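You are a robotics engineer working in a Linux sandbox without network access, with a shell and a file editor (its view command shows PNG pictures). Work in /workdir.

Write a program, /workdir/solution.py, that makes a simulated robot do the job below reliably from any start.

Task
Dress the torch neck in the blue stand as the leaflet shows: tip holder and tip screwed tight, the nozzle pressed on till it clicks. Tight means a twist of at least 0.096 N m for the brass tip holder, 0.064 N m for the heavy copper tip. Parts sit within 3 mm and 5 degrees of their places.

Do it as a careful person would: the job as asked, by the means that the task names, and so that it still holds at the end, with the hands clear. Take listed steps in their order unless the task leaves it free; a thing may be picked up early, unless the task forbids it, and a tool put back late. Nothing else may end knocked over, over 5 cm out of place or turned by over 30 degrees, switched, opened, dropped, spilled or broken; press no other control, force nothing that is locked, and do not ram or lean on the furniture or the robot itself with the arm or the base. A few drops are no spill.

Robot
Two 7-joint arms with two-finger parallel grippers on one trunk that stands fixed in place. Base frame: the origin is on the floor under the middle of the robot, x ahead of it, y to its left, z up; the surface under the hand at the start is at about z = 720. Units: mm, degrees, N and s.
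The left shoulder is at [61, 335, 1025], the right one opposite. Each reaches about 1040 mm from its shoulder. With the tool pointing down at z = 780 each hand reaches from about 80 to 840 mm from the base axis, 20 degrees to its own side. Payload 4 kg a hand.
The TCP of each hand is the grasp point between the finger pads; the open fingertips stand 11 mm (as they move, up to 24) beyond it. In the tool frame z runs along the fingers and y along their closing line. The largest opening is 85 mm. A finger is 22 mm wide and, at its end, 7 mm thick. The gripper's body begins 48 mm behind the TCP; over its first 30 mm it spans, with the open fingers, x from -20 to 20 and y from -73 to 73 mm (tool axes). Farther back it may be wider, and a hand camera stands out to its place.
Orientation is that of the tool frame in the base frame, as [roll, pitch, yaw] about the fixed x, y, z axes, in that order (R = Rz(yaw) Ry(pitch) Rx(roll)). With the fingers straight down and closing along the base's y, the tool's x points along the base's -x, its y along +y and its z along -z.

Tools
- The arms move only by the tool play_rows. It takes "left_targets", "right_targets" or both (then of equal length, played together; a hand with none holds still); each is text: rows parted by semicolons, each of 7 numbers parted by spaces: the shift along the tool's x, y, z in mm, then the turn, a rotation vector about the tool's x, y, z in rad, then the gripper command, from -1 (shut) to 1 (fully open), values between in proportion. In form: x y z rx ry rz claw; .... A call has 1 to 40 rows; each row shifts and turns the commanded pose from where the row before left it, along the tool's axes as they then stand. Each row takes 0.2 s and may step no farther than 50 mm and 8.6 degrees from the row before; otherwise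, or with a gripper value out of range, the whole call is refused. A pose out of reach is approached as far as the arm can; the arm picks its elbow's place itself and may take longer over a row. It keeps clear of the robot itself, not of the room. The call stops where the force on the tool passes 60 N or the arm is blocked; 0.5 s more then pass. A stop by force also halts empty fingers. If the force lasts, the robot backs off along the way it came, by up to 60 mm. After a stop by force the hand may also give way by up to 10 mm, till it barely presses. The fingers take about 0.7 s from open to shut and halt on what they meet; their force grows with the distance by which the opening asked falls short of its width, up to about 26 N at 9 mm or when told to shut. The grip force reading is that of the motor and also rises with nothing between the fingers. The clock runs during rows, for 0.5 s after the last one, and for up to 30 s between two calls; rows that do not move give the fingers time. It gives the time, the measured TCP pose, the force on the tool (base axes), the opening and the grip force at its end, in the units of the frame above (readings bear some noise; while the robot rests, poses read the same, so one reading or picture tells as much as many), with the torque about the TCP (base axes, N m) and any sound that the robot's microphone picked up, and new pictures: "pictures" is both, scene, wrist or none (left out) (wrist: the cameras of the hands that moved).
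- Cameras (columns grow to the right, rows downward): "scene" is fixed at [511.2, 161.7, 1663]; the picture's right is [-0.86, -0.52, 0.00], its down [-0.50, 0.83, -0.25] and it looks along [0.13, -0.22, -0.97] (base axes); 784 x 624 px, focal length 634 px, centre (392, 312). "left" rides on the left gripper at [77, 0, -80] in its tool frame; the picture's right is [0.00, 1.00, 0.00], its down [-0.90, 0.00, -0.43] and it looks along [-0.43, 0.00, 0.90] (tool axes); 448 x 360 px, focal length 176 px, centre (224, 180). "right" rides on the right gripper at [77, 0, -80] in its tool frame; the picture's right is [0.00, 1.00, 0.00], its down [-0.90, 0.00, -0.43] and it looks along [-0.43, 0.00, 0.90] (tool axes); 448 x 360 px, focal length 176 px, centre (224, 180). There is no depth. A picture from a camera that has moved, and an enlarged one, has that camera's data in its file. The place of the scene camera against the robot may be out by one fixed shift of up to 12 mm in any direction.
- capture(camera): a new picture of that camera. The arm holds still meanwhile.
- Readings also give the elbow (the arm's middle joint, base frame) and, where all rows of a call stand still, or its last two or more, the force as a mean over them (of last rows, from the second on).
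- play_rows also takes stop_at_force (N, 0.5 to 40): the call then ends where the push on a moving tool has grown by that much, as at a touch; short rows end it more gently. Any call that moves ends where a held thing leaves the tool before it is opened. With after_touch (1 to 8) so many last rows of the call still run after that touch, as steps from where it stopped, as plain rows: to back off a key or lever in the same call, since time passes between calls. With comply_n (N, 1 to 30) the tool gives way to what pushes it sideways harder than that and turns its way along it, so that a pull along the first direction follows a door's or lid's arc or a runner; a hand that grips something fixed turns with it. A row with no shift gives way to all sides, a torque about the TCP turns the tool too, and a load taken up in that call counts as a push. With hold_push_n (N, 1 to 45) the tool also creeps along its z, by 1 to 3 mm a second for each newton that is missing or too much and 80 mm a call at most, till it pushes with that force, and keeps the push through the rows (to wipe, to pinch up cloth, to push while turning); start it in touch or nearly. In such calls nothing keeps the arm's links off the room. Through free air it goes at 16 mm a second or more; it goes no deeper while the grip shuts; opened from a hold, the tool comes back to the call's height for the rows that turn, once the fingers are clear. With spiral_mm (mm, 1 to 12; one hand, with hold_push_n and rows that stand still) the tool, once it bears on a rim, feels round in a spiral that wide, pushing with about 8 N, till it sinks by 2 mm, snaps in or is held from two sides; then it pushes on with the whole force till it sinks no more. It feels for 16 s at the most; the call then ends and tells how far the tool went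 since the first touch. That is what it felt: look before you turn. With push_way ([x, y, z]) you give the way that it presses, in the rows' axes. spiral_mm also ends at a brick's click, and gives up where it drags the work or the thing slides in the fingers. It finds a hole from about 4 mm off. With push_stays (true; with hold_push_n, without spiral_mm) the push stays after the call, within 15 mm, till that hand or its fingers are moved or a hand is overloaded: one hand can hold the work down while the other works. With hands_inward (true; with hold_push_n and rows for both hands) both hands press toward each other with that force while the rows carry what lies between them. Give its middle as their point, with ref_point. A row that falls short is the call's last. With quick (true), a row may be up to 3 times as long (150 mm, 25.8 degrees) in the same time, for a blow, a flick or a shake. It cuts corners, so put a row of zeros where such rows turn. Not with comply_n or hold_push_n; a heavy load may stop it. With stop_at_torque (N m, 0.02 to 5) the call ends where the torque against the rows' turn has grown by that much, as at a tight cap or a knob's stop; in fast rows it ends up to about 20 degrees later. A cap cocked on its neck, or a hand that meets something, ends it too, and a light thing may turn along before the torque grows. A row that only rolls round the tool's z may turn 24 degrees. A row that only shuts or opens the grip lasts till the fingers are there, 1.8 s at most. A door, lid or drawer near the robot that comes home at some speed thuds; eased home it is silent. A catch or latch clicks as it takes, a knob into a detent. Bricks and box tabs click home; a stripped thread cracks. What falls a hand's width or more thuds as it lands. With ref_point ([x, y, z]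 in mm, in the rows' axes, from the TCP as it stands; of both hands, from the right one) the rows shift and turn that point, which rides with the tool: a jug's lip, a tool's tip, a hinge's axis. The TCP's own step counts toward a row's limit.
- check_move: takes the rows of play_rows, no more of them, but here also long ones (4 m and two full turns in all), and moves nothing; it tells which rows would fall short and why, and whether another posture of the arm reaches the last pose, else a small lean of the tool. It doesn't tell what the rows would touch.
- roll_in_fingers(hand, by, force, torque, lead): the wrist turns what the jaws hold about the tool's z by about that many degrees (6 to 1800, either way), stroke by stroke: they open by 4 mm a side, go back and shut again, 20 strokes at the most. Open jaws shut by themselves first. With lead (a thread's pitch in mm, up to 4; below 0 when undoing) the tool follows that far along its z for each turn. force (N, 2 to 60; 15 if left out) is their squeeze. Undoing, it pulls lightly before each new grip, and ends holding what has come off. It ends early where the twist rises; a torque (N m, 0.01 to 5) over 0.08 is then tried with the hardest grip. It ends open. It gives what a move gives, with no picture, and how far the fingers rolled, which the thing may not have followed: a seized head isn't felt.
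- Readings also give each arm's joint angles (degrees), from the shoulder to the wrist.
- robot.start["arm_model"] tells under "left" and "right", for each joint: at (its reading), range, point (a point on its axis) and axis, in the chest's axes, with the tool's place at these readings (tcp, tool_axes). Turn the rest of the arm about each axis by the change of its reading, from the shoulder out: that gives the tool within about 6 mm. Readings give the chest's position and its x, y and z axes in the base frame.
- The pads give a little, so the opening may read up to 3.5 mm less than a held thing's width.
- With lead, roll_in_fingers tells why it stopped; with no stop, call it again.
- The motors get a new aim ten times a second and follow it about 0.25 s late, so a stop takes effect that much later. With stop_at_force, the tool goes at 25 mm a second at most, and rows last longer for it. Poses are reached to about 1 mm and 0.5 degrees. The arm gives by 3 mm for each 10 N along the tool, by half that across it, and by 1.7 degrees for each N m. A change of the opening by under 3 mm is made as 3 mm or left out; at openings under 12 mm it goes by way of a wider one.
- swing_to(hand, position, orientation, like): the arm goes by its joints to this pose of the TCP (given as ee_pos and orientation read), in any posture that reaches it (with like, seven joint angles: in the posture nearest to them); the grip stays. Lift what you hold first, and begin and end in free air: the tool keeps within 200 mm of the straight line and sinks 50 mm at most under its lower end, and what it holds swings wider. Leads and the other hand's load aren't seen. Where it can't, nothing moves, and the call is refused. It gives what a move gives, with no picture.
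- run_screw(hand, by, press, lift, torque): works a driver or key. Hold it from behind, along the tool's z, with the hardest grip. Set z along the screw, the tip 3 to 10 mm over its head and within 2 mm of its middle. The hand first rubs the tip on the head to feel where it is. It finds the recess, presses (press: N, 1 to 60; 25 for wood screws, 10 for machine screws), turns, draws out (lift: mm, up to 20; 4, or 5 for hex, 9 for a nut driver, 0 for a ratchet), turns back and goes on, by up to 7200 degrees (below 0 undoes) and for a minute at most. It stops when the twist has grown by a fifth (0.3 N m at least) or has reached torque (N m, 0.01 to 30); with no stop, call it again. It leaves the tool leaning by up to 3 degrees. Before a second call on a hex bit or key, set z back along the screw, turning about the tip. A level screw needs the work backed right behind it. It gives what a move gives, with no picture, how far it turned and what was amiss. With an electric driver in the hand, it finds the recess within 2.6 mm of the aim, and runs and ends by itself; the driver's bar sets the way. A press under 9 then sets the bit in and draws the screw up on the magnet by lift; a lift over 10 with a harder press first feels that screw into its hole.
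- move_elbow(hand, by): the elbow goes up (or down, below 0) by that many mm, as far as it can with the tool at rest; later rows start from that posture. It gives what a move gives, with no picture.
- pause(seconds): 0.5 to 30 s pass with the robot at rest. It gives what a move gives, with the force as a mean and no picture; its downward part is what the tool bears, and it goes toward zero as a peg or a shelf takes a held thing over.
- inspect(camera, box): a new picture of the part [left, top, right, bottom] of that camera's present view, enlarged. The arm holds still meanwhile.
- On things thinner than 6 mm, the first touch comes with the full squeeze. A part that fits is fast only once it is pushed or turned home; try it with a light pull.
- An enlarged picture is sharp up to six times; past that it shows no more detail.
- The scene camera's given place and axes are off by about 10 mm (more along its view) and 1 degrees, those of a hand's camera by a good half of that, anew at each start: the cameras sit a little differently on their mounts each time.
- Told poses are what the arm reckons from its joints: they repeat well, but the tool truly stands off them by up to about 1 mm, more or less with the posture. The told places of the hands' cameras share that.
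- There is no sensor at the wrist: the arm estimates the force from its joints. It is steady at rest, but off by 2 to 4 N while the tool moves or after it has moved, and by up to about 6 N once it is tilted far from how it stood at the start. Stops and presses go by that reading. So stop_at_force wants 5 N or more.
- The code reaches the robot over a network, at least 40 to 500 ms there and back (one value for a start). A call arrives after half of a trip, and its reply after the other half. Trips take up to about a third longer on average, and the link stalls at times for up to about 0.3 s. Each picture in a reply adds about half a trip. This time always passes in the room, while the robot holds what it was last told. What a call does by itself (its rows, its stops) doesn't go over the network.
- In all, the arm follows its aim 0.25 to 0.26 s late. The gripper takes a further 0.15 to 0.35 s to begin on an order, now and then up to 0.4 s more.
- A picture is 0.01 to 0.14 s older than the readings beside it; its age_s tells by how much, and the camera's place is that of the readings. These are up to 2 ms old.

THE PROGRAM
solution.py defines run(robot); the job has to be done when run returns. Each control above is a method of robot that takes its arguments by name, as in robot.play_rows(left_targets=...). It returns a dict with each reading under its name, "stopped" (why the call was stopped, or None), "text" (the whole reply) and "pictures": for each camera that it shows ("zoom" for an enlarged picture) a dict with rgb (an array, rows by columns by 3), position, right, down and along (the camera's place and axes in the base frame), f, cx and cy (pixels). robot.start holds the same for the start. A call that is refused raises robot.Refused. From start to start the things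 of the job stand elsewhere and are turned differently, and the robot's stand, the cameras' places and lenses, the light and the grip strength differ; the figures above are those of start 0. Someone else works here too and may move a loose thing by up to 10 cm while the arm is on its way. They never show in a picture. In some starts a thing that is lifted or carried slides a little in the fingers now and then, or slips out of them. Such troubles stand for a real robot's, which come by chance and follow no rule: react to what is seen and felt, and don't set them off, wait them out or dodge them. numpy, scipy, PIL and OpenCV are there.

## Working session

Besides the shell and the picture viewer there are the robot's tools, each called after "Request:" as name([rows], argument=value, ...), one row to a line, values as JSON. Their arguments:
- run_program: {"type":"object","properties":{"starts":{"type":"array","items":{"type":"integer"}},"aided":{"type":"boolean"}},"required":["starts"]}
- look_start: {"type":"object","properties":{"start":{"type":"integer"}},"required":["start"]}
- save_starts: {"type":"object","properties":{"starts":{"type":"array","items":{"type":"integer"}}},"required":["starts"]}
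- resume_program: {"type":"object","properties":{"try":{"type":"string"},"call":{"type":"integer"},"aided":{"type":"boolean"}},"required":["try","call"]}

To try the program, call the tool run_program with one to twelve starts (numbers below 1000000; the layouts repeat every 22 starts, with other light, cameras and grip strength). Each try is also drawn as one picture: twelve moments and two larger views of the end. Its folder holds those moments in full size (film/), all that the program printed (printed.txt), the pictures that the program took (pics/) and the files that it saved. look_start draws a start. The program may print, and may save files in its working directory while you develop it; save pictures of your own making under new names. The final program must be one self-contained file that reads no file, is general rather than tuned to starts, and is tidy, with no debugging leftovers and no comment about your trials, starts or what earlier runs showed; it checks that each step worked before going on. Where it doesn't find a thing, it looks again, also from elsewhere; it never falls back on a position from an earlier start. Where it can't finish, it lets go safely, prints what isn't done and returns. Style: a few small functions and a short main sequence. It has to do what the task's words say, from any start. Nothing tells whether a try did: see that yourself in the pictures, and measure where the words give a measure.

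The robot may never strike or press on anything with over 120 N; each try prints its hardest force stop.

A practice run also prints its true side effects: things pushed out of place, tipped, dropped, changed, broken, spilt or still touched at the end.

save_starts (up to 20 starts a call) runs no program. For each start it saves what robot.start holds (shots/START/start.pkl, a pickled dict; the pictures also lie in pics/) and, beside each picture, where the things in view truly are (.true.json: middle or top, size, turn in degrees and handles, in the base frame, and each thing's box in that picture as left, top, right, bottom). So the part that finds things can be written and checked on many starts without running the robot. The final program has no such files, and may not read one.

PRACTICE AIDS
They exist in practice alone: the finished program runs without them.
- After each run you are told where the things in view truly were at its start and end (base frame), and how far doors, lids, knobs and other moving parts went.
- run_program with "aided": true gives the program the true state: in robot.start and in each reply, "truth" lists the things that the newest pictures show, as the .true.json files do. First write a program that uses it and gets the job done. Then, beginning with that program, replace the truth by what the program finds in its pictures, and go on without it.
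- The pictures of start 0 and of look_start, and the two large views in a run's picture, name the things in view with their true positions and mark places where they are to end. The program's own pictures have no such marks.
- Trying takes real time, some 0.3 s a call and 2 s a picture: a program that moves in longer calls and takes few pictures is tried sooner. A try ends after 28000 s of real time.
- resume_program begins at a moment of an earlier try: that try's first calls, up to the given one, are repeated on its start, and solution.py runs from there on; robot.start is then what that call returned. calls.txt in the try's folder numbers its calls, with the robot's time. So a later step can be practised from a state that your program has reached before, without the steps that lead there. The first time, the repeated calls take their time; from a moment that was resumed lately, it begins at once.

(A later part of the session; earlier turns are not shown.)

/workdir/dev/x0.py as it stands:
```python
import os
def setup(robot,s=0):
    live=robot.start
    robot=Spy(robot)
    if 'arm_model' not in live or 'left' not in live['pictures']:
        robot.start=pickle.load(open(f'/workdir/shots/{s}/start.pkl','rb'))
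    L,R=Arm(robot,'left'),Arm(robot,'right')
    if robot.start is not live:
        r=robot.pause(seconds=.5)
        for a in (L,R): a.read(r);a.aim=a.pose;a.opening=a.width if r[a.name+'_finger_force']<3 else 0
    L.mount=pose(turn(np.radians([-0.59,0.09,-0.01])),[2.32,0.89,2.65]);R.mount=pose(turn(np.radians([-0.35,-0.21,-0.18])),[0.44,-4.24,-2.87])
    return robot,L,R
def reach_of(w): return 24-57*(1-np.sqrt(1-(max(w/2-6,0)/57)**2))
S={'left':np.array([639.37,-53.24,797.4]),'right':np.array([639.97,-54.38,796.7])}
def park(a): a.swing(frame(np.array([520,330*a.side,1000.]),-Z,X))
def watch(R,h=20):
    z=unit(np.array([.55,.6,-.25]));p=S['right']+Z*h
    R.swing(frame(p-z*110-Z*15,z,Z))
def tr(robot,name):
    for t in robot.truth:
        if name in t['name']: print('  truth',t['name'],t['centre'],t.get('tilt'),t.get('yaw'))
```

Request:
run_program(starts=[0,2,3,4,5,7,8,9,10,11], aided=true)

```text
start 0: the program ran to its end; ended at 1656 s after 986 calls; force stops 0; side effects: none; picture: runs/030_start0/film.png
truly, at the start (base frame, mm): blue torch neck stand middle [615.0, -71.0, 774.0], turned 36.0 degrees; red neck insulator middle [572.0, 68.0, 726.0], turned -129.0 degrees; steel nozzle spring middle [660.0, 49.0, 725.0], turned -152.0 degrees; white gas diffuser middle [590.0, -386.0, 728.0], turned 157.0 degrees; brass tip holder middle [650.0, 135.0, 740.0], turned -5.0 degrees; heavy copper tip middle [519.0, -343.0, 726.0], turned -24.0 degrees; conical nozzle middle [667.0, -236.0, 745.0], turned -145.0 degrees; small spares board middle [665.0, -284.0, 734.0], turned -83.0 degrees; small parts board middle [680.0, 155.0, 729.0], turned -86.0 degrees
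truly, at the end (base frame, mm): blue torch neck stand middle [615.0, -71.0, 774.0], turned 36.0 degrees; red neck insulator middle [640.0, -54.0, 804.0], turned -139.0 degrees; steel nozzle spring middle [640.0, -53.0, 815.0], turned 26.0 degrees; white gas diffuser middle [639.0, -53.0, 841.0], turned -84.0 degrees; brass tip holder middle [640.0, -53.0, 835.0], turned 146.0 degrees; heavy copper tip middle [640.0, -53.0, 861.0], turned -143.0 degrees; conical nozzle middle [640.0, -54.0, 840.0], turned -146.0 degrees; folded blue t-shirt middle [677.0, 417.0, 749.0], turned -89.0 degrees; folded blue t-shirt middle [682.0, 422.0, 729.0], turned -91.0 degrees; blue work t-shirt middle [682.0, -542.0, 768.0], its own corners (two of the hem, then the upper outer ends) [[674.0, -448.0, 728.0], [701.0, -553.0, 726.0], [553.0, -462.0, 736.0], [742.0, -473.0, 725.0]], the middle of its top edge [650.0, -653.0, 729.0], 12% lying open; small spares board middle [665.0, -284.0, 734.0], turned -83.0 degrees; grey laundry tray middle [660.0, -550.0, 750.0], turned 180.0 degrees; small parts board middle [680.0, 155.0, 729.0], turned -86.0 degrees
Trying again with the tip: the tip would not go on

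start 2: the program ran to its end; ended at 1736 s after 1015 calls; force stops 0; side effects: none; picture: runs/030_start2/film.png
truly, at the start (base frame, mm): blue torch neck stand middle [720.0, 80.0, 774.0], turned -117.0 degrees; red neck insulator middle [724.0, 287.0, 738.0], turned 58.0 degrees; steel nozzle spring middle [599.0, 316.0, 737.0], turned -28.0 degrees; white gas diffuser middle [827.0, -74.0, 728.0], turned -9.0 degrees; brass tip holder middle [580.0, 261.0, 740.0], turned -154.0 degrees; heavy copper tip middle [581.0, -110.0, 726.0], turned 32.0 degrees; conical nozzle middle [611.0, -37.0, 733.0], turned 71.0 degrees; small parts board middle [661.0, 263.0, 729.0], turned -105.0 degrees; folded blue t-shirt middle [727.0, 617.0, 749.0], turned -89.0 degrees; folded blue t-shirt middle [732.0, 622.0, 729.0], turned -91.0 degrees; small spares board middle [705.0, -115.0, 734.0], turned -90.0 degrees
truly, at the end (base frame, mm): blue torch neck stand middle [720.0, 80.0, 774.0], turned -117.0 degrees; red neck insulator middle [706.0, 53.0, 804.0], turned 61.0 degrees; steel nozzle spring middle [706.0, 53.0, 815.0], turned 144.0 degrees; white gas diffuser middle [706.0, 53.0, 841.0], turned 20.0 degrees; brass tip holder middle [706.0, 53.0, 835.0], turned 156.0 degrees; heavy copper tip middle [706.0, 53.0, 861.0], turned -142.0 degrees; conical nozzle middle [706.0, 52.0, 840.0], turned -165.0 degrees; blue work t-shirt middle [732.0, -342.0, 768.0], its own corners (two of the hem, then the upper outer ends) [[724.0, -248.0, 728.0], [751.0, -353.0, 726.0], [603.0, -262.0, 736.0], [792.0, -273.0, 725.0]], the middle of its top edge [700.0, -453.0, 729.0], 12% lying open; grey laundry tray middle [710.0, -350.0, 750.0],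 turned 180.0 degrees; small parts board middle [661.0, 263.0, 729.0], turned -105.0 degrees; folded blue t-shirt middle [727.0, 617.0, 749.0], turned -89.0 degrees; folded blue t-shirt middle [732.0, 622.0, 729.0], turned -91.0 degrees

start 3: the program ran to its end; ended at 2913 s after 1894 calls; force stops 0; side effects: none; picture: runs/030_start3/film.png
truly, at the start (base frame, mm): blue torch neck stand middle [603.0, 42.0, 774.0], turned -5.0 degrees; red neck insulator middle [521.0, 324.0, 726.0], turned -92.0 degrees; steel nozzle spring middle [736.0, 202.0, 725.0], turned 92.0 degrees; white gas diffuser middle [588.0, -72.0, 728.0], turned 38.0 degrees; brass tip holder middle [627.0, 283.0, 740.0], turned -19.0 degrees; heavy copper tip middle [788.0, -227.0, 726.0], turned -34.0 degrees; conical nozzle middle [648.0, -167.0, 745.0], turned -104.0 degrees; small parts board middle [712.0, 295.0, 729.0], turned -94.0 degrees; small spares board middle [675.0, -196.0, 734.0], turned -89.0 degrees
truly, at the end (base frame, mm): blue torch neck stand middle [603.0, 42.0, 774.0], turned -6.0 degrees; red neck insulator middle [633.0, 39.0, 804.0], turned -34.0 degrees; steel nozzle spring middle [633.0, 39.0, 815.0], turned 96.0 degrees; white gas diffuser middle [633.0, 39.0, 841.0], turned 42.0 degrees; brass tip holder middle [633.0, 39.0, 835.0], turned 122.0 degrees; heavy copper tip middle [633.0, 39.0, 861.0], turned 180.0 degrees; conical nozzle middle [648.0, -167.0, 745.0], turned -104.0 degrees; blue work t-shirt middle [682.0, -392.0, 768.0], its own corners (two of the hem, then the upper outer ends) [[674.0, -298.0, 728.0], [701.0, -403.0, 726.0], [553.0, -312.0, 736.0], [742.0, -323.0, 725.0]], the middle of its top edge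 [650.0, -503.0, 729.0], 12% lying open; grey laundry tray middle [660.0, -400.0, 750.0], turned 180.0 degrees; folded blue t-shirt middle [677.0, 567.0, 749.0], turned -89.0 degrees; folded blue t-shirt middle [682.0, 572.0, 729.0], turned -91.0 degrees; small parts board middle [712.0, 295.0, 729.0], turned -94.0 degrees; small spares board middle [675.0, -196.0, 734.0], turned -89.0 degrees
Trying again with the spring: the fingers missed the spring
Trying again with the tip: the tip is not home yet
Trying again with the tip: the tip is not home yet
Trying again with the tip: the tip is not home yet
Trying again with the tip: the tip is not home yet
Trying again with the nozzle: the nozzle is no longer where it was seen
Not done: nozzle, as the nozzle could not be fitted.

start 4: the program ran to its end; ended at 1640 s after 894 calls; force stops 0; side effects: none; picture: runs/030_start4/film.png
truly, at the start (base frame, mm): blue torch neck stand middle [657.0, 13.0, 774.0], turned -129.0 degrees; red neck insulator middle [739.0, 318.0, 726.0], turned -58.0 degrees; steel nozzle spring middle [767.0, 142.0, 725.0], turned 60.0 degrees; white gas diffuser middle [585.0, -264.0, 729.0], turned 7.0 degrees; brass tip holder middle [783.0, 222.0, 728.0], turned -125.0 degrees; heavy copper tip middle [581.0, -166.0, 738.0], turned -80.0 degrees; conical nozzle middle [700.0, -289.0, 733.0], turned 142.0 degrees; small spares board middle [643.0, -182.0, 734.0], turned -81.0 degrees; small parts board middle [655.0, 235.0, 729.0], turned -90.0 degrees; blue work t-shirt middle [682.0, -442.0, 768.0], its own corners (two of the hem, then the upper outer ends) [[674.0, -348.0, 728.0], [701.0, -453.0, 726.0], [553.0, -362.0, 736.0], [742.0, -373.0, 725.0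]], the middle of its top edge [650.0, -553.0, 729.0], 12% lying open; grey laundry tray middle [660.0, -450.0, 750.0], turned 180.0 degrees; folded blue t-shirt middle [677.0, 517.0, 749.0], turned -89.0 degrees; folded blue t-shirt middle [682.0, 522.0, 729.0], turned -91.0 degrees
truly, at the end (base frame, mm): blue torch neck stand middle [657.0, 13.0, 774.0], turned -129.0 degrees; red neck insulator middle [639.0, -11.0, 804.0], turned -78.0 degrees; steel nozzle spring middle [639.0, -11.0, 815.0], turned -38.0 degrees; white gas diffuser middle [639.0, -11.0, 841.0], turned -166.0 degrees; brass tip holder middle [639.0, -11.0, 835.0], turned 149.0 degrees; heavy copper tip middle [639.0, -11.0, 861.0], turned -136.0 degrees; conical nozzle middle [638.0, -11.0, 840.0], turned 127.0 degrees; blue work t-shirt middle [682.0, -442.0, 768.0], its own corners (two of the hem, then the upper outer ends) [[674.0, -348.0, 728.0], [701.0, -453.0, 726.0], [553.0, -362.0, 736.0], [742.0, -373.0, 725.0]], the middle of its top edge [650.0, -553.0, 729.0], 12% lying open; grey laundry tray middle [660.0, -451.0, 750.0], turned 180.0 degrees; folded blue t-shirt middle [677.0, 517.0, 749.0], turned -89.0 degrees; folded blue t-shirt middle [682.0, 522.0, 729.0], turned -91.0 degrees; small parts board middle [655.0, 235.0, 729.0], turned -90.0 degrees; small spares board middle [643.0, -182.0, 734.0], turned -81.0 degrees

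start 5: the program ran to its end; ended at 1739 s after 1051 calls; force stops 0; side effects: none; picture: runs/030_start5/film.png
truly, at the start (base frame, mm): blue torch neck stand middle [719.0, 120.0, 774.0], turned 50.0 degrees; red neck insulator middle [864.0, 449.0, 726.0], turned 35.0 degrees; steel nozzle spring middle [608.0, 247.0, 725.0], turned -86.0 degrees; white gas diffuser middle [814.0, -198.0, 728.0], turned 102.0 degrees; brass tip holder middle [567.0, 362.0, 728.0], turned -121.0 degrees; heavy copper tip middle [657.0, -25.0, 726.0], turned 167.0 degrees; conical nozzle middle [698.0, -182.0, 745.0], turned 76.0 degrees; small parts board middle [728.0, 367.0, 729.0], turned -95.0 degrees
truly, at the end (base frame, mm): blue torch neck stand middle [719.0, 120.0, 774.0], turned 50.0 degrees; red neck insulator middle [738.0, 142.0, 804.0], turned 29.0 degrees; steel nozzle spring middle [738.0, 143.0, 815.0], turned 66.0 degrees; white gas diffuser middle [738.0, 143.0, 841.0], turned -164.0 degrees; brass tip holder middle [738.0, 143.0, 835.0], turned 157.0 degrees; heavy copper tip middle [738.0, 143.0, 861.0], turned -150.0 degrees; conical nozzle middle [738.0, 143.0, 840.0], turned -139.0 degrees; blue work t-shirt middle [732.0, -342.0, 768.0], its own corners (two of the hem, then the upper outer ends) [[724.0, -248.0, 728.0], [751.0, -353.0, 726.0], [603.0, -262.0, 736.0], [792.0, -273.0, 725.0]], the middle of its top edge [700.0, -453.0, 729.0], 12% lying open; grey laundry tray middle [710.0, -350.0, 750.0], turned 180.0 degrees; small parts board middle [728.0, 367.0, 729.0], turned -95.0 degrees; folded blue t-shirt middle [727.0, 617.0, 749.0], turned -89.0 degrees; folded blue t-shirt middle [732.0, 622.0, 729.0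], turned -91.0 degrees; small spares board middle [686.0, -139.0, 734.0], turned -96.0 degrees
Trying again with the tip: the tip is not home yet

start 7: the program ran to its end; ended at 1621 s after 1012 calls; force stops 0; side effects: none; picture: runs/030_start7/film.png
truly, at the start (base frame, mm): blue torch neck stand middle [696.0, -72.0, 774.0], turned 81.0 degrees; red neck insulator middle [678.0, 104.0, 726.0], turned -113.0 degrees; steel nozzle spring middle [640.0, 262.0, 725.0], turned 1.0 degrees; white gas diffuser middle [732.0, -190.0, 728.0], turned 34.0 degrees; brass tip holder middle [725.0, 159.0, 728.0], turned -178.0 degrees; heavy copper tip middle [719.0, -339.0, 738.0], turned 88.0 degrees; conical nozzle middle [519.0, -231.0, 733.0], turned 160.0 degrees; small spares board middle [701.0, -296.0, 734.0], turned -89.0 degrees; small parts board middle [615.0, 188.0, 729.0], turned -90.0 degrees; blue work t-shirt middle [682.0, -492.0, 768.0], its own corners (two of the hem, then the upper outer ends) [[674.0, -398.0, 728.0], [701.0, -503.0, 726.0], [553.0, -412.0, 736.0], [742.0, -423.0, 725.0]], the middle of its top edge [650.0, -603.0, 729.0], 12% lying open; grey laundry tray middle [660.0, -500.0, 750.0], turned 180.0 degrees; folded blue t-shirt middle [677.0, 467.0, 749.0], turned -89.0 degrees
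truly, at the end (base frame, mm): blue torch neck stand middle [696.0, -72.0, 774.0], turned 81.0 degrees; red neck insulator middle [701.0, -43.0, 804.0], turned -147.0 degrees; steel nozzle spring middle [701.0, -43.0, 815.0], turned -103.0 degrees; white gas diffuser middle [701.0, -43.0, 841.0], turned -157.0 degrees; brass tip holder middle [701.0, -43.0, 835.0], turned -151.0 degrees; heavy copper tip middle [701.0, -43.0, 861.0], turned 179.0 degrees; conical nozzle middle [701.0, -43.0, 840.0], turned -156.0 degrees; blue work t-shirt middle [682.0, -492.0, 768.0], its own corners (two of the hem, then the upper outer ends) [[674.0, -398.0, 728.0], [701.0, -503.0, 726.0], [553.0, -412.0, 736.0], [742.0, -423.0, 725.0]], the middle of its top edge [650.0, -603.0, 729.0], 12% lying open; folded blue t-shirt middle [677.0, 467.0, 749.0], turned -89.0 degrees; grey laundry tray middle [660.0, -500.0, 750.0], turned 180.0 degrees; folded blue t-shirt middle [682.0, 472.0, 729.0], turned -91.0 degrees; small spares board middle [701.0, -296.0, 734.0], turned -89.0 degrees; small parts board middle [615.0, 188.0, 729.0], turned -90.0 degrees

start 8: the program ran to its end; ended at 1762 s after 1009 calls; force stops 0; side effects: none; picture: runs/030_start8/film.png
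truly, at the start (base frame, mm): blue torch neck stand middle [734.0, 58.0, 774.0], turned -98.0 degrees; red neck insulator middle [568.0, 216.0, 738.0], turned -65.0 degrees; steel nozzle spring middle [517.0, 212.0, 731.0], turned 49.0 degrees; white gas diffuser middle [631.0, -282.0, 728.0], turned -180.0 degrees; brass tip holder middle [582.0, 288.0, 740.0], turned -161.0 degrees; heavy copper tip middle [727.0, -133.0, 726.0], turned -162.0 degrees; conical nozzle middle [640.0, -132.0, 739.0], turned 140.0 degrees; small spares board middle [655.0, -215.0, 734.0], turned -90.0 degrees; small parts board middle [590.0, 254.0, 729.0], turned -103.0 degrees; folded blue t-shirt middle [677.0, 517.0, 749.0], turned -89.0 degrees; folded blue t-shirt middle [682.0, 522.0, 729.0], turned -91.0 degrees; blue work t-shirt middle [682.0, -442.0, 768.0], its own corners (two of the hem, then the upper outer ends) [[674.0, -348.0, 728.0], [701.0, -453.0, 726.0], [553.0, -362.0, 736.0], [742.0, -373.0, 725.0]], the middle of its top edge [650.0, -553.0, 729.0], 12% lying open
truly, at the end (base frame, mm): blue torch neck stand middle [734.0, 58.0, 774.0], turned -99.0 degrees; red neck insulator middle [730.0, 29.0, 804.0], turned -74.0 degrees; steel nozzle spring middle [730.0, 29.0, 815.0], turned 130.0 degrees; brass tip holder middle [730.0, 29.0, 835.0], turned 156.0 degrees; heavy copper tip middle [730.0, 29.0, 861.0], turned 154.0 degrees; conical nozzle middle [730.0, 29.0, 840.0], turned -134.0 degrees; blue work t-shirt middle [682.0, -442.0, 768.0], its own corners (two of the hem, then the upper outer ends) [[674.0, -348.0, 728.0], [701.0, -453.0, 726.0], [553.0, -362.0, 736.0], [742.0, -373.0, 725.0]], the middle of its top edge [650.0, -553.0, 729.0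], 12% lying open; grey laundry tray middle [660.0, -450.0, 750.0], turned 180.0 degrees; small parts board middle [590.0, 254.0, 729.0], turned -103.0 degrees; folded blue t-shirt middle [677.0, 517.0, 749.0], turned -89.0 degrees; folded blue t-shirt middle [682.0, 522.0, 729.0], turned -91.0 degrees; small spares board middle [655.0, -215.0, 734.0], turned -90.0 degrees

start 9: the program ran to its end; ended at 1609 s after 958 calls; force stops 0; side effects: none; picture: runs/030_start9/film.png
truly, at the start (base frame, mm): blue torch neck stand middle [639.0, -32.0, 774.0], turned 66.0 degrees; red neck insulator middle [547.0, 232.0, 726.0], turned -72.0 degrees; steel nozzle spring middle [634.0, 150.0, 725.0], turned 18.0 degrees; white gas diffuser middle [800.0, -122.0, 728.0], turned -103.0 degrees; brass tip holder middle [711.0, 290.0, 734.0], turned 97.0 degrees; heavy copper tip middle [606.0, -230.0, 738.0], turned 60.0 degrees; conical nozzle middle [699.0, -266.0, 745.0], turned 48.0 degrees; small parts board middle [699.0, 231.0, 729.0], turned -89.0 degrees; small spares board middle [699.0, -218.0, 734.0], turned -102.0 degrees; blue work t-shirt middle [682.0, -442.0, 768.0], its own corners (two of the hem, then the upper outer ends) [[674.0, -348.0, 728.0], [701.0, -453.0, 726.0], [553.0, -362.0, 736.0], [742.0, -373.0, 725.0]], the middle of its top edge [650.0, -553.0, 729.0], 12% lying open; folded blue t-shirt middle [677.0, 517.0, 749.0], turned -89.0 degrees; folded blue t-shirt middle [682.0, 522.0, 729.0], turned -91.0 degrees; grey laundry tray middle [660.0, -450.0, 750.0], turned 180.0 degrees
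truly, at the end (base frame, mm): blue torch neck stand middle [639.0, -32.0, 774.0], turned 66.0 degrees; red neck insulator middle [651.0, -5.0, 804.0], turned -94.0 degrees; steel nozzle spring middle [652.0, -5.0, 815.0], turned -72.0 degrees; white gas diffuser middle [651.0, -5.0, 841.0], turned -80.0 degrees; brass tip holder middle [651.0, -5.0, 835.0], turned 149.0 degrees; heavy copper tip middle [651.0, -5.0, 861.0], turned -141.0 degrees; conical nozzle middle [651.0, -5.0, 840.0], turned -137.0 degrees; blue work t-shirt middle [682.0, -442.0, 768.0], its own corners (two of the hem, then the upper outer ends) [[674.0, -348.0, 728.0], [701.0, -453.0, 726.0], [553.0, -362.0, 736.0], [742.0, -373.0, 725.0]], the middle of its top edge [650.0, -553.0, 729.0], 12% lying open; grey laundry tray middle [660.0, -450.0, 750.0], turned 180.0 degrees; folded blue t-shirt middle [677.0, 517.0, 749.0], turned -89.0 degrees; folded blue t-shirt middle [682.0, 522.0, 729.0], turned -91.0 degrees; small parts board middle [699.0, 231.0, 729.0], turned -89.0 degrees; small spares board middle [699.0, -218.0, 734.0], turned -102.0 degrees
Trying again with the nozzle: the nozzle is not home yet

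start 10: the program ran to its end; ended at 1739 s after 905 calls; force stops 0; side effects: none; picture: runs/030_start10/film.png
truly, at the start (base frame, mm): blue torch neck stand middle [675.0, -134.0, 774.0], turned 174.0 degrees; red neck insulator middle [702.0, 88.0, 738.0], turned 161.0 degrees; steel nozzle spring middle [735.0, 61.0, 731.0], turned -140.0 degrees; white gas diffuser middle [787.0, -293.0, 728.0], turned 177.0 degrees; brass tip holder middle [563.0, 227.0, 728.0], turned 102.0 degrees; heavy copper tip middle [784.0, -233.0, 726.0], turned 20.0 degrees; conical nozzle middle [538.0, -397.0, 733.0], turned 55.0 degrees; small spares board middle [617.0, -282.0, 734.0], turned -90.0 degrees; blue work t-shirt middle [683.0, -542.0, 768.0], its own corners (two of the hem, then the upper outer ends) [[674.0, -448.0, 728.0], [702.0, -552.0, 726.0], [554.0, -461.0, 736.0], [742.0, -473.0, 725.0]], the middle of its top edge [650.0, -652.0, 729.0], 12% lying open; grey laundry tray middle [660.0, -550.0, 750.0], turned -180.0 degrees; small parts board middle [704.0, 136.0, 729.0], turned -112.0 degrees
truly, at the end (base frame, mm): blue torch neck stand middle [675.0, -134.0, 774.0], turned 174.0 degrees; red neck insulator middle [645.0, -131.0, 804.0], turned 154.0 degrees; steel nozzle spring middle [645.0, -131.0, 815.0], turned -56.0 degrees; white gas diffuser middle [646.0, -132.0, 841.0], turned -66.0 degrees; brass tip holder middle [645.0, -131.0, 835.0], turned 141.0 degrees; heavy copper tip middle [645.0, -131.0, 861.0], turned 173.0 degrees; conical nozzle middle [646.0, -132.0, 841.0], turned -156.0 degrees; folded blue t-shirt middle [676.0, 418.0, 749.0], turned -89.0 degrees; small spares board middle [617.0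, -282.0, 734.0], turned -90.0 degrees; folded blue t-shirt middle [682.0, 422.0, 729.0], turned -91.0 degrees; blue work t-shirt middle [683.0, -542.0, 768.0], its own corners (two of the hem, then the upper outer ends) [[674.0, -448.0, 728.0], [702.0, -552.0, 726.0], [554.0, -461.0, 736.0], [742.0, -473.0, 725.0]], the middle of its top edge [650.0, -652.0, 729.0], 12% lying open; grey laundry tray middle [660.0, -550.0, 750.0], turned -180.0 degrees; small parts board middle [704.0, 136.0, 729.0], turned -112.0 degrees

start 11: the program ran to its end; ended at 2242 s after 1496 calls; force stops 1, the hardest at 60 N; side effects: none; picture: runs/030_start11/film.png
truly, at the start (base frame, mm): blue torch neck stand middle [727.0, -126.0, 774.0], turned -29.0 degrees; red neck insulator middle [620.0, 195.0, 726.0], turned -102.0 degrees; steel nozzle spring middle [645.0, 157.0, 725.0], turned -6.0 degrees; white gas diffuser middle [767.0, -293.0, 740.0], turned 10.0 degrees; brass tip holder middle [771.0, 106.0, 728.0], turned -161.0 degrees; heavy copper tip middle [535.0, -230.0, 726.0], turned 170.0 degrees; conical nozzle middle [716.0, -415.0, 733.0], turned -93.0 degrees; small parts board middle [649.0, 55.0, 729.0], turned -95.0 degrees; folded blue t-shirt middle [676.0, 418.0, 749.0], turned -89.0 degrees; folded blue t-shirt middle [682.0, 422.0, 729.0], turned -91.0 degrees; blue work t-shirt middle [683.0, -542.0, 768.0], its own corners (two of the hem, then the upper outer ends) [[674.0, -448.0, 728.0], [702.0, -552.0, 726.0], [554.0, -461.0, 736.0], [742.0, -473.0, 725.0]], the middle of its top edge [650.0, -652.0, 729.0], 12% lying open; grey laundry tray middle [660.0, -550.0, 750.0], turned 180.0 degrees
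truly, at the end (base frame, mm): blue torch neck stand middle [727.0, -126.0, 774.0], turned -29.0 degrees; red neck insulator middle [753.0, -141.0, 804.0], turned -19.0 degrees; steel nozzle spring middle [754.0, -141.0, 815.0], turned -124.0 degrees; white gas diffuser middle [754.0, -141.0, 841.0], turned -49.0 degrees; brass tip holder middle [754.0, -141.0, 835.0], turned 91.0 degrees; heavy copper tip middle [754.0, -141.0, 861.0], turned -172.0 degrees; conical nozzle middle [755.0, -141.0, 841.0], turned 123.0 degrees; folded blue t-shirt middle [676.0, 418.0, 749.0], turned -89.0 degrees; folded blue t-shirt middle [682.0, 422.0, 729.0], turned -91.0 degrees; blue work t-shirt middle [683.0, -542.0, 768.0], its own corners (two of the hem, then the upper outer ends) [[675.0, -448.0, 728.0], [702.0, -552.0, 726.0], [554.0, -461.0, 736.0], [743.0, -473.0, 725.0]], the middle of its top edge [650.0, -652.0, 729.0], 12% lying open; small spares board middle [691.0, -323.0, 734.0], turned -73.0 degrees; grey laundry tray middle [660.0, -550.0, 750.0], turned 180.0 degrees
Trying again with the holder: the part slipped out of the fingers
Trying again with the tip: the tip is not home yet
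Trying again with the nozzle: the fingers could not get at the nozzle
```

```bash
cd /workdir; for s in 0 2 3 4 5 7 8 9 10 11; do echo "== $s"; grep -E "\] (run tip|nipped)" runs/030_start$s/log.txt | cut -c1-520; done
```

```text
== 0
[436 742s] nipped True 0.18/18.4/3/3 0.26/18.4/3/4
[815 1346s] run tip right 0 90 -0.03/12.0/3/3@52.0 0.02/12.0/1/2@-128.0 -0.01/12.0/1/2@53.0 0.02/12.0/2/2@-126.0 0.00/12.0/2/3@55.0 0.03/12.0/1/4@-124.0 0.00/12.0/2/1@56.0 0.02/12.0/2/2@-123.0 0.07/11.5/2/3@-143.0 0.02/11.5/2/4@-143.0
[849 1417s] nipped True -0.01/11.5/1/3@-143.0 0.03/11.5/2/3@-143.0 0.06/11.5/1/3@-143.0 0.12/11.5/2/4@-143.0 0.00/11.5/2/6@-143.0
== 2
[464 806s] nipped True 0.16/18.0/3/2 0.30/18.3/4/2
[773 1337s] run tip left 10 60 -0.04/12.0/0/2@98.0 0.02/12.0/1/2@-23.0 -0.03/12.0/1/2@-143.0 0.06/12.0/1/3@98.0 0.10/12.0/1/3@-23.0 0.07/12.0/2/3@-143.0 0.03/12.0/2/3@98.0 0.02/12.0/2/3@-23.0 0.05/12.0/2/2@-143.0 0.20/12.0/2/4@97.0 -0.11/12.0/2/4@-23.0 0.21/12.0/2/3@-135.0 -0.03/12.0/1/3@-142.0 0.05/12.0/1/2@-142.0 0.09/12.0/1/2@-142.0 0.02/12.0/2/1@-142.0 0.12/12.0/1/3@-142.0 0.04/12.0/1/3@-142.0 0.03/12.0/3/2@-142.0 0.03/12.0/2/4@-142.0
[810 1400s] nipped True 0.06/12.0/2/3@-142.0 0.05/12.0/2/2@-142.0 0.24/12.0/1/2@-142.0 0.05/12.0/0/2@-142.0 0.08/12.0/1/2@-142.0
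== 3
[559 867s] nipped True 0.01/19.1/0/0 -0.08/18.7/1/1 -0.14/17.9/1/1 -0.15/17.2/1/1 0.15/16.8/1/1 0.17/17.2/1/1 0.37/17.6/1/2
[851 1363s] run tip left 0 90 0.08/12.1/1/3@0.0 -0.11/12.1/2/1@-179.0 0.05/12.1/2/4@3.0 -0.01/12.1/0/3@-177.0 0.05/12.1/2/6@3.0 0.01/12.1/2/2@-177.0 0.05/12.1/1/4@3.0 0.12/12.1/1/4@-170.0 0.07/12.1/1/3@-180.0 0.04/12.1/2/1@180.0 0.03/12.1/3/1@180.0
[884 1430s] nipped False 0.03/12.1/2/3@180.0 0.05/12.1/3/2@180.0 0.02/12.1/1/0@180.0 0.04/12.1/2/4@180.0 0.01/12.1/2/3@180.0
[936 1521s] run tip left 0 90 0.03/12.1/2/2@180.0 0.13/12.1/4/3@180.0 0.08/12.1/2/0@180.0 0.07/12.1/1/4@180.0
[972 1592s] nipped False -0.06/12.1/3/3@180.0 0.06/12.1/4/3@180.0 0.03/12.1/2/3@180.0 0.02/12.1/2/3@180.0 0.05/12.1/2/1@180.0
[1025 1692s] run tip left 0 90 0.08/12.1/2/2@180.0 0.03/12.1/1/4@180.0 0.04/12.1/2/1@180.0 0.02/12.1/3/4@180.0 -0.05/12.1/2/3@180.0
[1065 1767s] nipped False -0.01/12.1/3/4@180.0 0.05/12.1/1/0@180.0 0.05/12.1/1/5@180.0 0.09/12.1/2/1@180.0 -0.03/12.1/3/3@180.0
[1111 1852s] run tip left 0 90 0.03/12.1/1/2@180.0 0.04/12.1/1/2@180.0 0.03/12.1/1/1@180.0 0.02/12.1/2/2@180.0
[1146 1922s] nipped False 0.01/12.1/1/1@180.0 -0.08/12.1/1/1@180.0 0.08/12.1/2/3@180.0 0.00/12.1/0/1@180.0 0.04/12.1/1/1@180.0
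[1192 2007s] run tip left 0 90 -0.05/12.1/1/2@180.0 0.03/12.1/1/2@180.0 0.04/12.1/2/1@180.0 0.01/12.1/2/1@180.0
[1227 2076s] nipped True 0.07/12.1/1/4@180.0 0.04/12.1/1/3@180.0 0.03/12.1/1/0@180.0 0.04/12.1/3/3@180.0 -0.02/12.1/3/3@180.0
== 4
[400 747s] nipped True 0.56/17.7/1/1
[726 1318s] run tip right 0 90 -0.09/11.9/0/3@44.0 0.02/11.9/2/5@-137.0 0.08/11.9/0/3@43.0 0.07/11.9/1/2@-137.0 -0.09/11.9/1/2@43.0 -0.08/11.9/3/3@-137.0 0.05/11.9/1/1@43.0 0.12/11.9/1/1@-136.0 0.13/11.9/0/1@-136.0 0.14/11.9/1/2@-136.0 0.08/11.9/0/2@-136.0
[766 1397s] nipped True 0.04/11.9/1/1@-136.0 0.11/11.9/1/1@-136.0 0.12/11.9/0/2@-136.0 0.04/11.9/3/1@-136.0 0.10/11.9/2/1@-136.0
== 5
[484 783s] nipped True 0.16/16.6/2/2 0.52/17.0/2/1
[776 1270s] run tip left 10 60 -0.07/11.8/1/3@90.0 0.00/11.8/4/1@-30.0 0.03/11.8/5/2@-150.0 0.00/11.8/3/1@90.0 -0.01/11.8/5/3@-30.0 -0.12/11.8/2/1@-150.0 0.02/11.8/1/4@90.0 -0.06/11.8/1/3@-30.0 -0.11/11.8/3/4@-150.0 0.03/11.5/3/4@90.0 0.09/11.8/4/4@-29.0 0.16/11.8/1/1@-150.0 0.03/11.8/3/1@-150.0 0.11/11.8/2/2@-150.0 0.09/11.8/3/1@-150.0 0.31/11.8/3/2@-150.0 0.12/11.8/1/1@-150.0
[814 1332s] nipped False 0.15/11.8/3/2@-150.0 0.10/11.8/2/1@-150.0 0.04/11.8/4/2@-150.0 -0.01/11.8/5/3@-150.0 -0.18/11.8/4/1@-150.0
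[885 1448s] run tip left 10 60 0.16/11.8/4/1@-150.0 0.15/11.8/3/2@-150.0 0.14/11.8/4/1@-150.0 0.04/11.8/3/2@-150.0 0.15/11.8/2/1@-150.0 0.10/11.8/3/2@-150.0 0.12/11.8/1/2@-150.0
[922 1509s] nipped True 0.10/11.8/4/2@-150.0 0.06/11.8/3/3@-150.0 0.07/11.8/3/1@-150.0 0.06/11.8/1/3@-150.0 0.12/11.8/3/1@-150.0
== 7
[557 869s] nipped True 0.32/18.5/1/2
[843 1330s] run tip right 10 60 -0.05/12.0/6/6@73.0 -0.02/11.5/1/2@-47.0 -0.13/12.0/5/2@-166.0 -0.12/12.0/3/3@74.0 0.05/11.5/1/3@-46.0 0.13/12.0/2/4@-165.0 0.06/12.0/4/4@75.0 0.01/11.5/0/2@-44.0 -0.32/12.0/2/2@-164.0 0.13/12.0/1/4@76.0 -0.06/12.0/3/6@-44.0 0.02/12.0/1/3@-163.0 0.09/11.5/3/3@179.0 -0.11/11.5/0/3@179.0 0.09/11.5/4/6@179.0 0.15/11.5/4/3@179.0 0.05/11.5/5/2@179.0
[883 1394s] nipped True 0.23/11.5/3/2@179.0 0.11/11.5/3/2@179.0 -0.02/11.5/3/6@179.0 0.07/11.5/1/2@179.0 0.14/11.5/3/2@179.0
== 8
[506 878s] nipped True 0.38/17.5/1/1
[838 1447s] run tip left 18 60 -0.27/12.0/3/2@34.0 -0.06/12.0/0/3@-86.0 -0.12/11.5/0/2@154.0 0.09/12.0/1/4@35.0 -0.03/12.0/1/3@-85.0 0.01/12.0/1/3@155.0 0.22/12.0/2/4@35.0 -0.02/12.0/1/4@-85.0 -0.01/12.0/5/3@154.0 0.02/12.0/1/1@35.0 -0.03/12.0/1/5@-85.0 0.33/12.0/2/4@157.0 0.09/11.5/3/4@154.0 0.04/11.5/1/1@154.0 0.00/11.5/3/3@154.0
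[878 1516s] nipped True 0.09/11.5/4/3@154.0 0.08/11.5/1/2@154.0 0.05/11.5/3/3@154.0 0.21/11.5/2/2@154.0 0.21/11.5/0/2@154.0
== 9
[416 708s] nipped True 0.39/17.6/4/3
[682 1169s] run tip right 0 90 0.00/11.6/1/3@40.0 -0.26/11.6/2/3@-140.0 0.00/11.6/1/2@40.0 0.01/11.6/1/2@-140.0 -0.13/11.6/0/1@40.0 -0.28/11.6/3/2@-140.0 -0.13/11.6/1/2@40.0 0.06/11.6/1/1@-137.0 0.09/11.6/2/2@-141.0 0.05/11.6/2/1@-141.0 0.04/11.6/1/3@-141.0 0.01/11.6/0/2@-141.0
[715 1237s] nipped True 0.09/11.6/1/1@-141.0 0.06/11.6/2/1@-141.0 0.09/11.6/3/3@-141.0 0.04/11.6/1/1@-141.0 0.10/11.6/1/1@-141.0
== 10
[406 778s] nipped True 0.50/17.9/2/3
[688 1331s] run tip right 0 90 -0.16/11.5/1/1@7.0 0.00/11.5/0/2@-173.0 -0.10/11.5/1/3@6.0 -0.08/11.5/2/2@-174.0 0.09/11.5/1/3@6.0 0.03/11.5/2/2@-175.0 0.01/11.5/1/2@5.0 0.14/11.5/3/5@-175.0 0.22/12.0/2/2@173.0 0.17/12.0/2/2@173.0
[726 1412s] nipped True 0.33/12.0/1/1@173.0 0.10/12.0/2/1@173.0 0.20/12.0/2/1@173.0 0.15/12.0/2/2@173.0 0.14/12.0/2/0@173.0
== 11
[608 890s] nipped True 0.38/19.4/2/2
[892 1348s] run tip right 18 60 0.05/12.2/1/5@68.0 -0.03/12.2/1/1@-52.0 0.02/12.2/0/2@-172.0 0.02/12.2/1/4@68.0 0.16/12.2/2/3@-52.0 0.06/12.2/1/3@-173.0 0.07/12.2/1/4@67.0 0.02/12.2/1/5@-53.0 -0.03/12.2/1/4@-172.0 0.00/12.2/2/3@68.0 0.06/12.2/3/3@-52.0 0.10/11.8/1/2@-170.0 -0.09/12.2/0/2@-171.0 0.05/12.2/1/2@-171.0 0.04/12.2/0/1@-171.0 0.15/12.2/0/1@-171.0 0.12/12.2/1/1@-171.0
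[928 1407s] nipped False 0.06/12.2/1/2@-171.0 -0.06/12.2/1/1@-171.0 -0.04/12.2/1/2@-171.0 -0.01/12.2/1/1@-171.0 0.16/12.2/1/1@-172.0
[1012 1533s] run tip right 18 60 0.12/12.2/0/0@-172.0 0.04/12.2/1/0@-172.0 0.20/12.2/2/0@-172.0 0.09/12.2/2/2@-172.0 0.13/12.2/2/2@-172.0 0.10/12.2/1/1@-172.0 0.05/12.2/1/1@-172.0 0.06/12.2/2/1@-172.0
[1047 1590s] nipped True 0.07/12.2/0/0@-172.0 0.07/12.2/1/2@-172.0 0.08/12.2/2/2@-172.0 0.11/12.2/2/2@-172.0 0.07/12.2/1/2@-172.0
```

```bash
cd /workdir; grep -n -E "roll_in_fingers|stop_at_torque" dev/old*/*.py dev/x0.py dev/t*.py | cut -c1-220; ls runs | tr '\n' ' '; grep -l -E "roll_in_fingers" runs/*/calls.txt | head -20
```

```text
dev/old25/dbg2.py:18:            if r.get('stopped') and not k.get('stop_at_force') and not k.get('stop_at_torque'): note('STOPPED',name,r['stopped'])
dev/old25/h_do.py:197:        stopped = arm.follow([tool(turned) for turned in np.arange(start - 4, -half - 1, -4)], stop_at_torque=torque)["stopped"]
dev/old26/dbg2.py:27:            if r.get('stopped') and not k.get('stop_at_force') and not k.get('stop_at_torque'): note('STOPPED',name,r['stopped'])
dev/old26/h_do.py:232:        stopped = arm.follow(stroke, stop_at_torque=torque)["stopped"]
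dev/old29/dbg2.py:27:            if r.get('stopped') and not k.get('stop_at_force') and not k.get('stop_at_torque'): note('STOPPED',name,r['stopped'])
002_start0 003_start0 004_start0 005_start0 006_start0 006_start11 006_start8 008_start0 009_start0 010_start0 011_start0 012_start0 013_start0 014_start0 015_start0 016_start0 017_start0 018_start0 019_start0 020_start0 021_start1 021_start8 022_start0 022_start10 022_start11 022_start2 022_start3 022_start4 022_start5 022_start6 022_start7 022_start9 023_start0 024_start0 025_start3 025_start6 026_start0 026_start1 026_start10 026_start11 026_start2 026_start3 026_start4 026_start5 026_start6 026_start7 026_start8 026_start9 027_start0 028_start0 029_start0 029_start1 029_start11 029_start2 029_start3 029_start4 029_start5 029_start6 029_start7 029_start8 030_start0 030_start10 030_start11 030_start2 030_start3 030_start4 030_start5 030_start7 030_start8 030_start9 runs/010_start0/calls.txt
runs/011_start0/calls.txt
runs/012_start0/calls.txt
runs/013_start0/calls.txt
runs/014_start0/calls.txt
runs/015_start0/calls.txt
runs/016_start0/calls.txt
runs/017_start0/calls.txt
runs/018_start0/calls.txt
runs/019_start0/calls.txt
runs/020_start0/calls.txt
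runs/023_start0/calls.txt
runs/024_start0/calls.txt
runs/027_start0/calls.txt
runs/028_start0/calls.txt
```

```bash
cd /workdir; for s in 0 2 3 4 5 7 8 9 10 11; do echo "== $s"; grep -E "\] (pressed|trouble|STOPPED|rolling|HEARD)" runs/030_start$s/log.txt | cut -c1-330; done
```

```text
== 0
[658 1053s] trouble the tip would not go on ([641.0, -54.0, 873.0], 0) fit_part:1337 fetch:1313 set_on:1208
[970 1628s] HEARD heard: snap {}
[974 1633s] pressed right 0 True 25.6/0/2 23.5/-0/2 21.6/-0/3 19.6/-1/2 19.2/2/2 16.6/2/3 14.4/3/3 14.0/4/3 13.7/5/3 13.3/8/3 13.2/10/2 12.7/12/2 11.2/14/2 6.2/10/5 5.0/11/3 3.0/10/5 1.8/11/2 1.7/15/2 1.7/16/2 1.6/18/2 1.6/20/4
[975 1634s] STOPPED play_rows stopped in row 5 (right hand): the held thing left the tool; the commanded pose is now the measured one
== 2
[997 1708s] HEARD heard: snap {}
[1004 1715s] pressed left 10 True 20.0/1/2 17.0/0/1 15.3/-1/1 14.1/1/1 14.0/3/1 13.9/4/2 13.4/6/2 13.0/8/2 12.4/10/2 12.0/11/2 11.8/14/2 4.0/8/1 2.4/7/3 1.9/9/2 1.8/11/3 1.8/13/4 1.8/16/5 1.7/18/5 1.7/20/6 1.7/22/7
== 3
[253 385s] trouble the fingers missed the spring ([775.0, 127.0, 725.0], 0) fit_part:1337 fetch:1311 pick_up:1054
[892 1443s] trouble the tip is not home yet ([633.0, 39.0, 861.0], 0) fit_part:1339 fasten:1324
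[980 1604s] trouble the tip is not home yet ([633.0, 39.0, 861.0], 0) fit_part:1339 fasten:1324
[1073 1779s] trouble the tip is not home yet ([633.0, 39.0, 861.0], 0) fit_part:1339 fasten:1324
[1154 1935s] trouble the tip is not home yet ([633.0, 39.0, 861.0], 0) fit_part:1339 fasten:1324
[1887 2898s] trouble the nozzle is no longer where it was seen ([648.0, -167.0, 745.0], 90) fit_part:1337 fetch:1311 pick_up:1038
== 4
[877 1611s] HEARD heard: snap {}
[882 1616s] pressed right 0 True 20.2/-1/0 17.5/-0/1 15.7/0/1 14.0/1/1 14.0/4/1 13.6/6/1 13.2/8/1 12.7/9/1 12.2/11/1 11.7/13/1 6.8/9/1 5.4/9/0 3.7/10/0 1.2/10/0 1.2/12/0 1.2/15/1 1.2/17/2 1.2/20/3 1.2/22/4
== 5
[822 1343s] trouble the tip is not home yet ([738.0, 143.0, 861.0], 0) fit_part:1339 fasten:1324
[1034 1711s] HEARD heard: snap {}
[1040 1717s] pressed left 10 True 20.6/-1/3 19.4/-1/3 16.7/-1/2 15.5/-0/3 14.4/2/3 13.9/3/2 13.4/4/2 13.0/6/2 12.5/10/2 12.2/10/1 12.0/12/1 6.0/9/1 4.6/10/1 2.8/10/1 1.3/11/2 1.2/13/3 1.1/14/3 1.1/15/3 1.0/18/4 0.8/20/5 0.7/22/5
== 7
[995 1595s] HEARD heard: snap {}
[1000 1599s] pressed right 10 True 20.0/0/2 18.9/-0/2 16.2/0/2 14.5/2/2 14.5/3/2 14.3/5/2 13.9/7/2 13.3/10/2 13.2/11/2 13.3/13/1 12.1/14/2 5.3/10/2 4.1/10/2 2.3/11/3 2.3/12/2 2.2/15/0 2.2/17/0 2.2/19/1 2.2/22/2
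== 8
[992 1733s] HEARD heard: snap {}
[998 1739s] pressed left 18 True 20.2/-2/1 18.7/-2/0 16.0/-1/0 14.5/-2/1 14.3/1/1 14.3/2/2 13.9/4/1 13.7/6/2 12.5/8/1 12.3/9/3 12.3/11/2 11.9/13/3 11.5/14/3 11.3/16/4 1.8/9/3 1.7/11/4 1.7/13/3 1.7/15/6 1.7/17/5 1.6/19/6 1.6/21/7
== 9
[907 1532s] pressed right 0 False 26.1/0/0 24.6/1/0 22.3/1/1 20.5/1/1 20.2/4/1 19.7/5/1 15.2/5/2 14.2/6/2 13.8/8/2 13.7/9/3 13.7/11/2 13.6/12/2 13.4/15/2 13.3/17/2 13.1/19/4 13.1/21/4 13.0/24/4 12.8/26/5 12.7/28/5 12.6/31/5
[916 1544s] trouble the nozzle is not home yet ([650.0, -5.0, 852.0], 3) fit_part:1339 fasten:1324
[941 1582s] HEARD heard: snap {}
[946 1586s] pressed right 0 True 20.1/1/0 17.9/1/0 15.7/1/0 14.0/1/0 13.9/3/0 13.7/5/0 13.4/7/1 13.2/8/1 13.0/10/1 12.8/13/1 11.4/11/1 5.9/10/2 3.5/10/2 1.6/10/2 1.5/12/2 1.5/14/2 1.7/16/1 1.6/18/2 1.6/20/2
== 10
[890 1711s] HEARD heard: snap {}
[894 1715s] pressed right 0 True 25.7/-0/2 24.0/0/2 21.2/1/2 20.0/1/2 19.4/4/2 19.1/5/2 15.7/5/1 13.8/6/1 13.3/6/1 12.8/8/1 12.5/10/1 12.4/13/1 12.3/16/1 11.2/15/1 5.4/11/0 3.5/13/1 1.4/13/1 1.3/16/2 1.3/17/1 1.2/20/2 1.1/22/2
== 11
[308 458s] STOPPED play_rows stopped in row 5 (left hand): the held thing left the tool; the commanded pose is now the measured one
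[308 458s] trouble the part slipped out of the fingers ([799.0, 111.0, 728.0], 96) fit_part:1337 fetch:1313 set_on:1193 measure_neck:1145 swing:306 move:248 follow:240 read:161
[937 1419s] trouble the tip is not home yet ([754.0, -141.0, 861.0], 0) fit_part:1339 fasten:1324
[1295 1909s] trouble the fingers could not get at the nozzle ([716.0, -415.0, 733.0], 90) fit_part:1337 fetch:1306 roll_clear:1110
[1329 1972s] rolling 1.1 [ 0.3 -0.4  2.1]
[1365 2043s] rolling 2.32 [ 0.4 -0.3  3. ]
[1475 2212s] HEARD heard: snap {}
[1475 2212s] STOPPED play_rows stopped in row 1 (right hand): the force on the tool passed its limit at 60 N (the readings are from after the stop); the commanded pose is now the measured one
[1484 2219s] pressed right 18 True 25.9/0/1 23.9/-0/1 21.7/0/1 20.9/1/1 20.7/3/0 20.6/5/1 15.1/3/1 14.8/5/1 14.7/7/1 14.4/8/1 13.6/9/2 13.5/12/3 13.2/14/3 12.9/15/3 12.8/16/4 12.5/18/5 12.0/20/6 11.9/23/7 11.8/25/8 11.7/26/8 11.6/28/9 2.6/2/1 2.5/4/1 2.4/6/2 2.4/8/3 2.4/10/4 2.3/12/5 2.3/14/5 2.3/16/7 2.3/19/8 2.3/21/9
```

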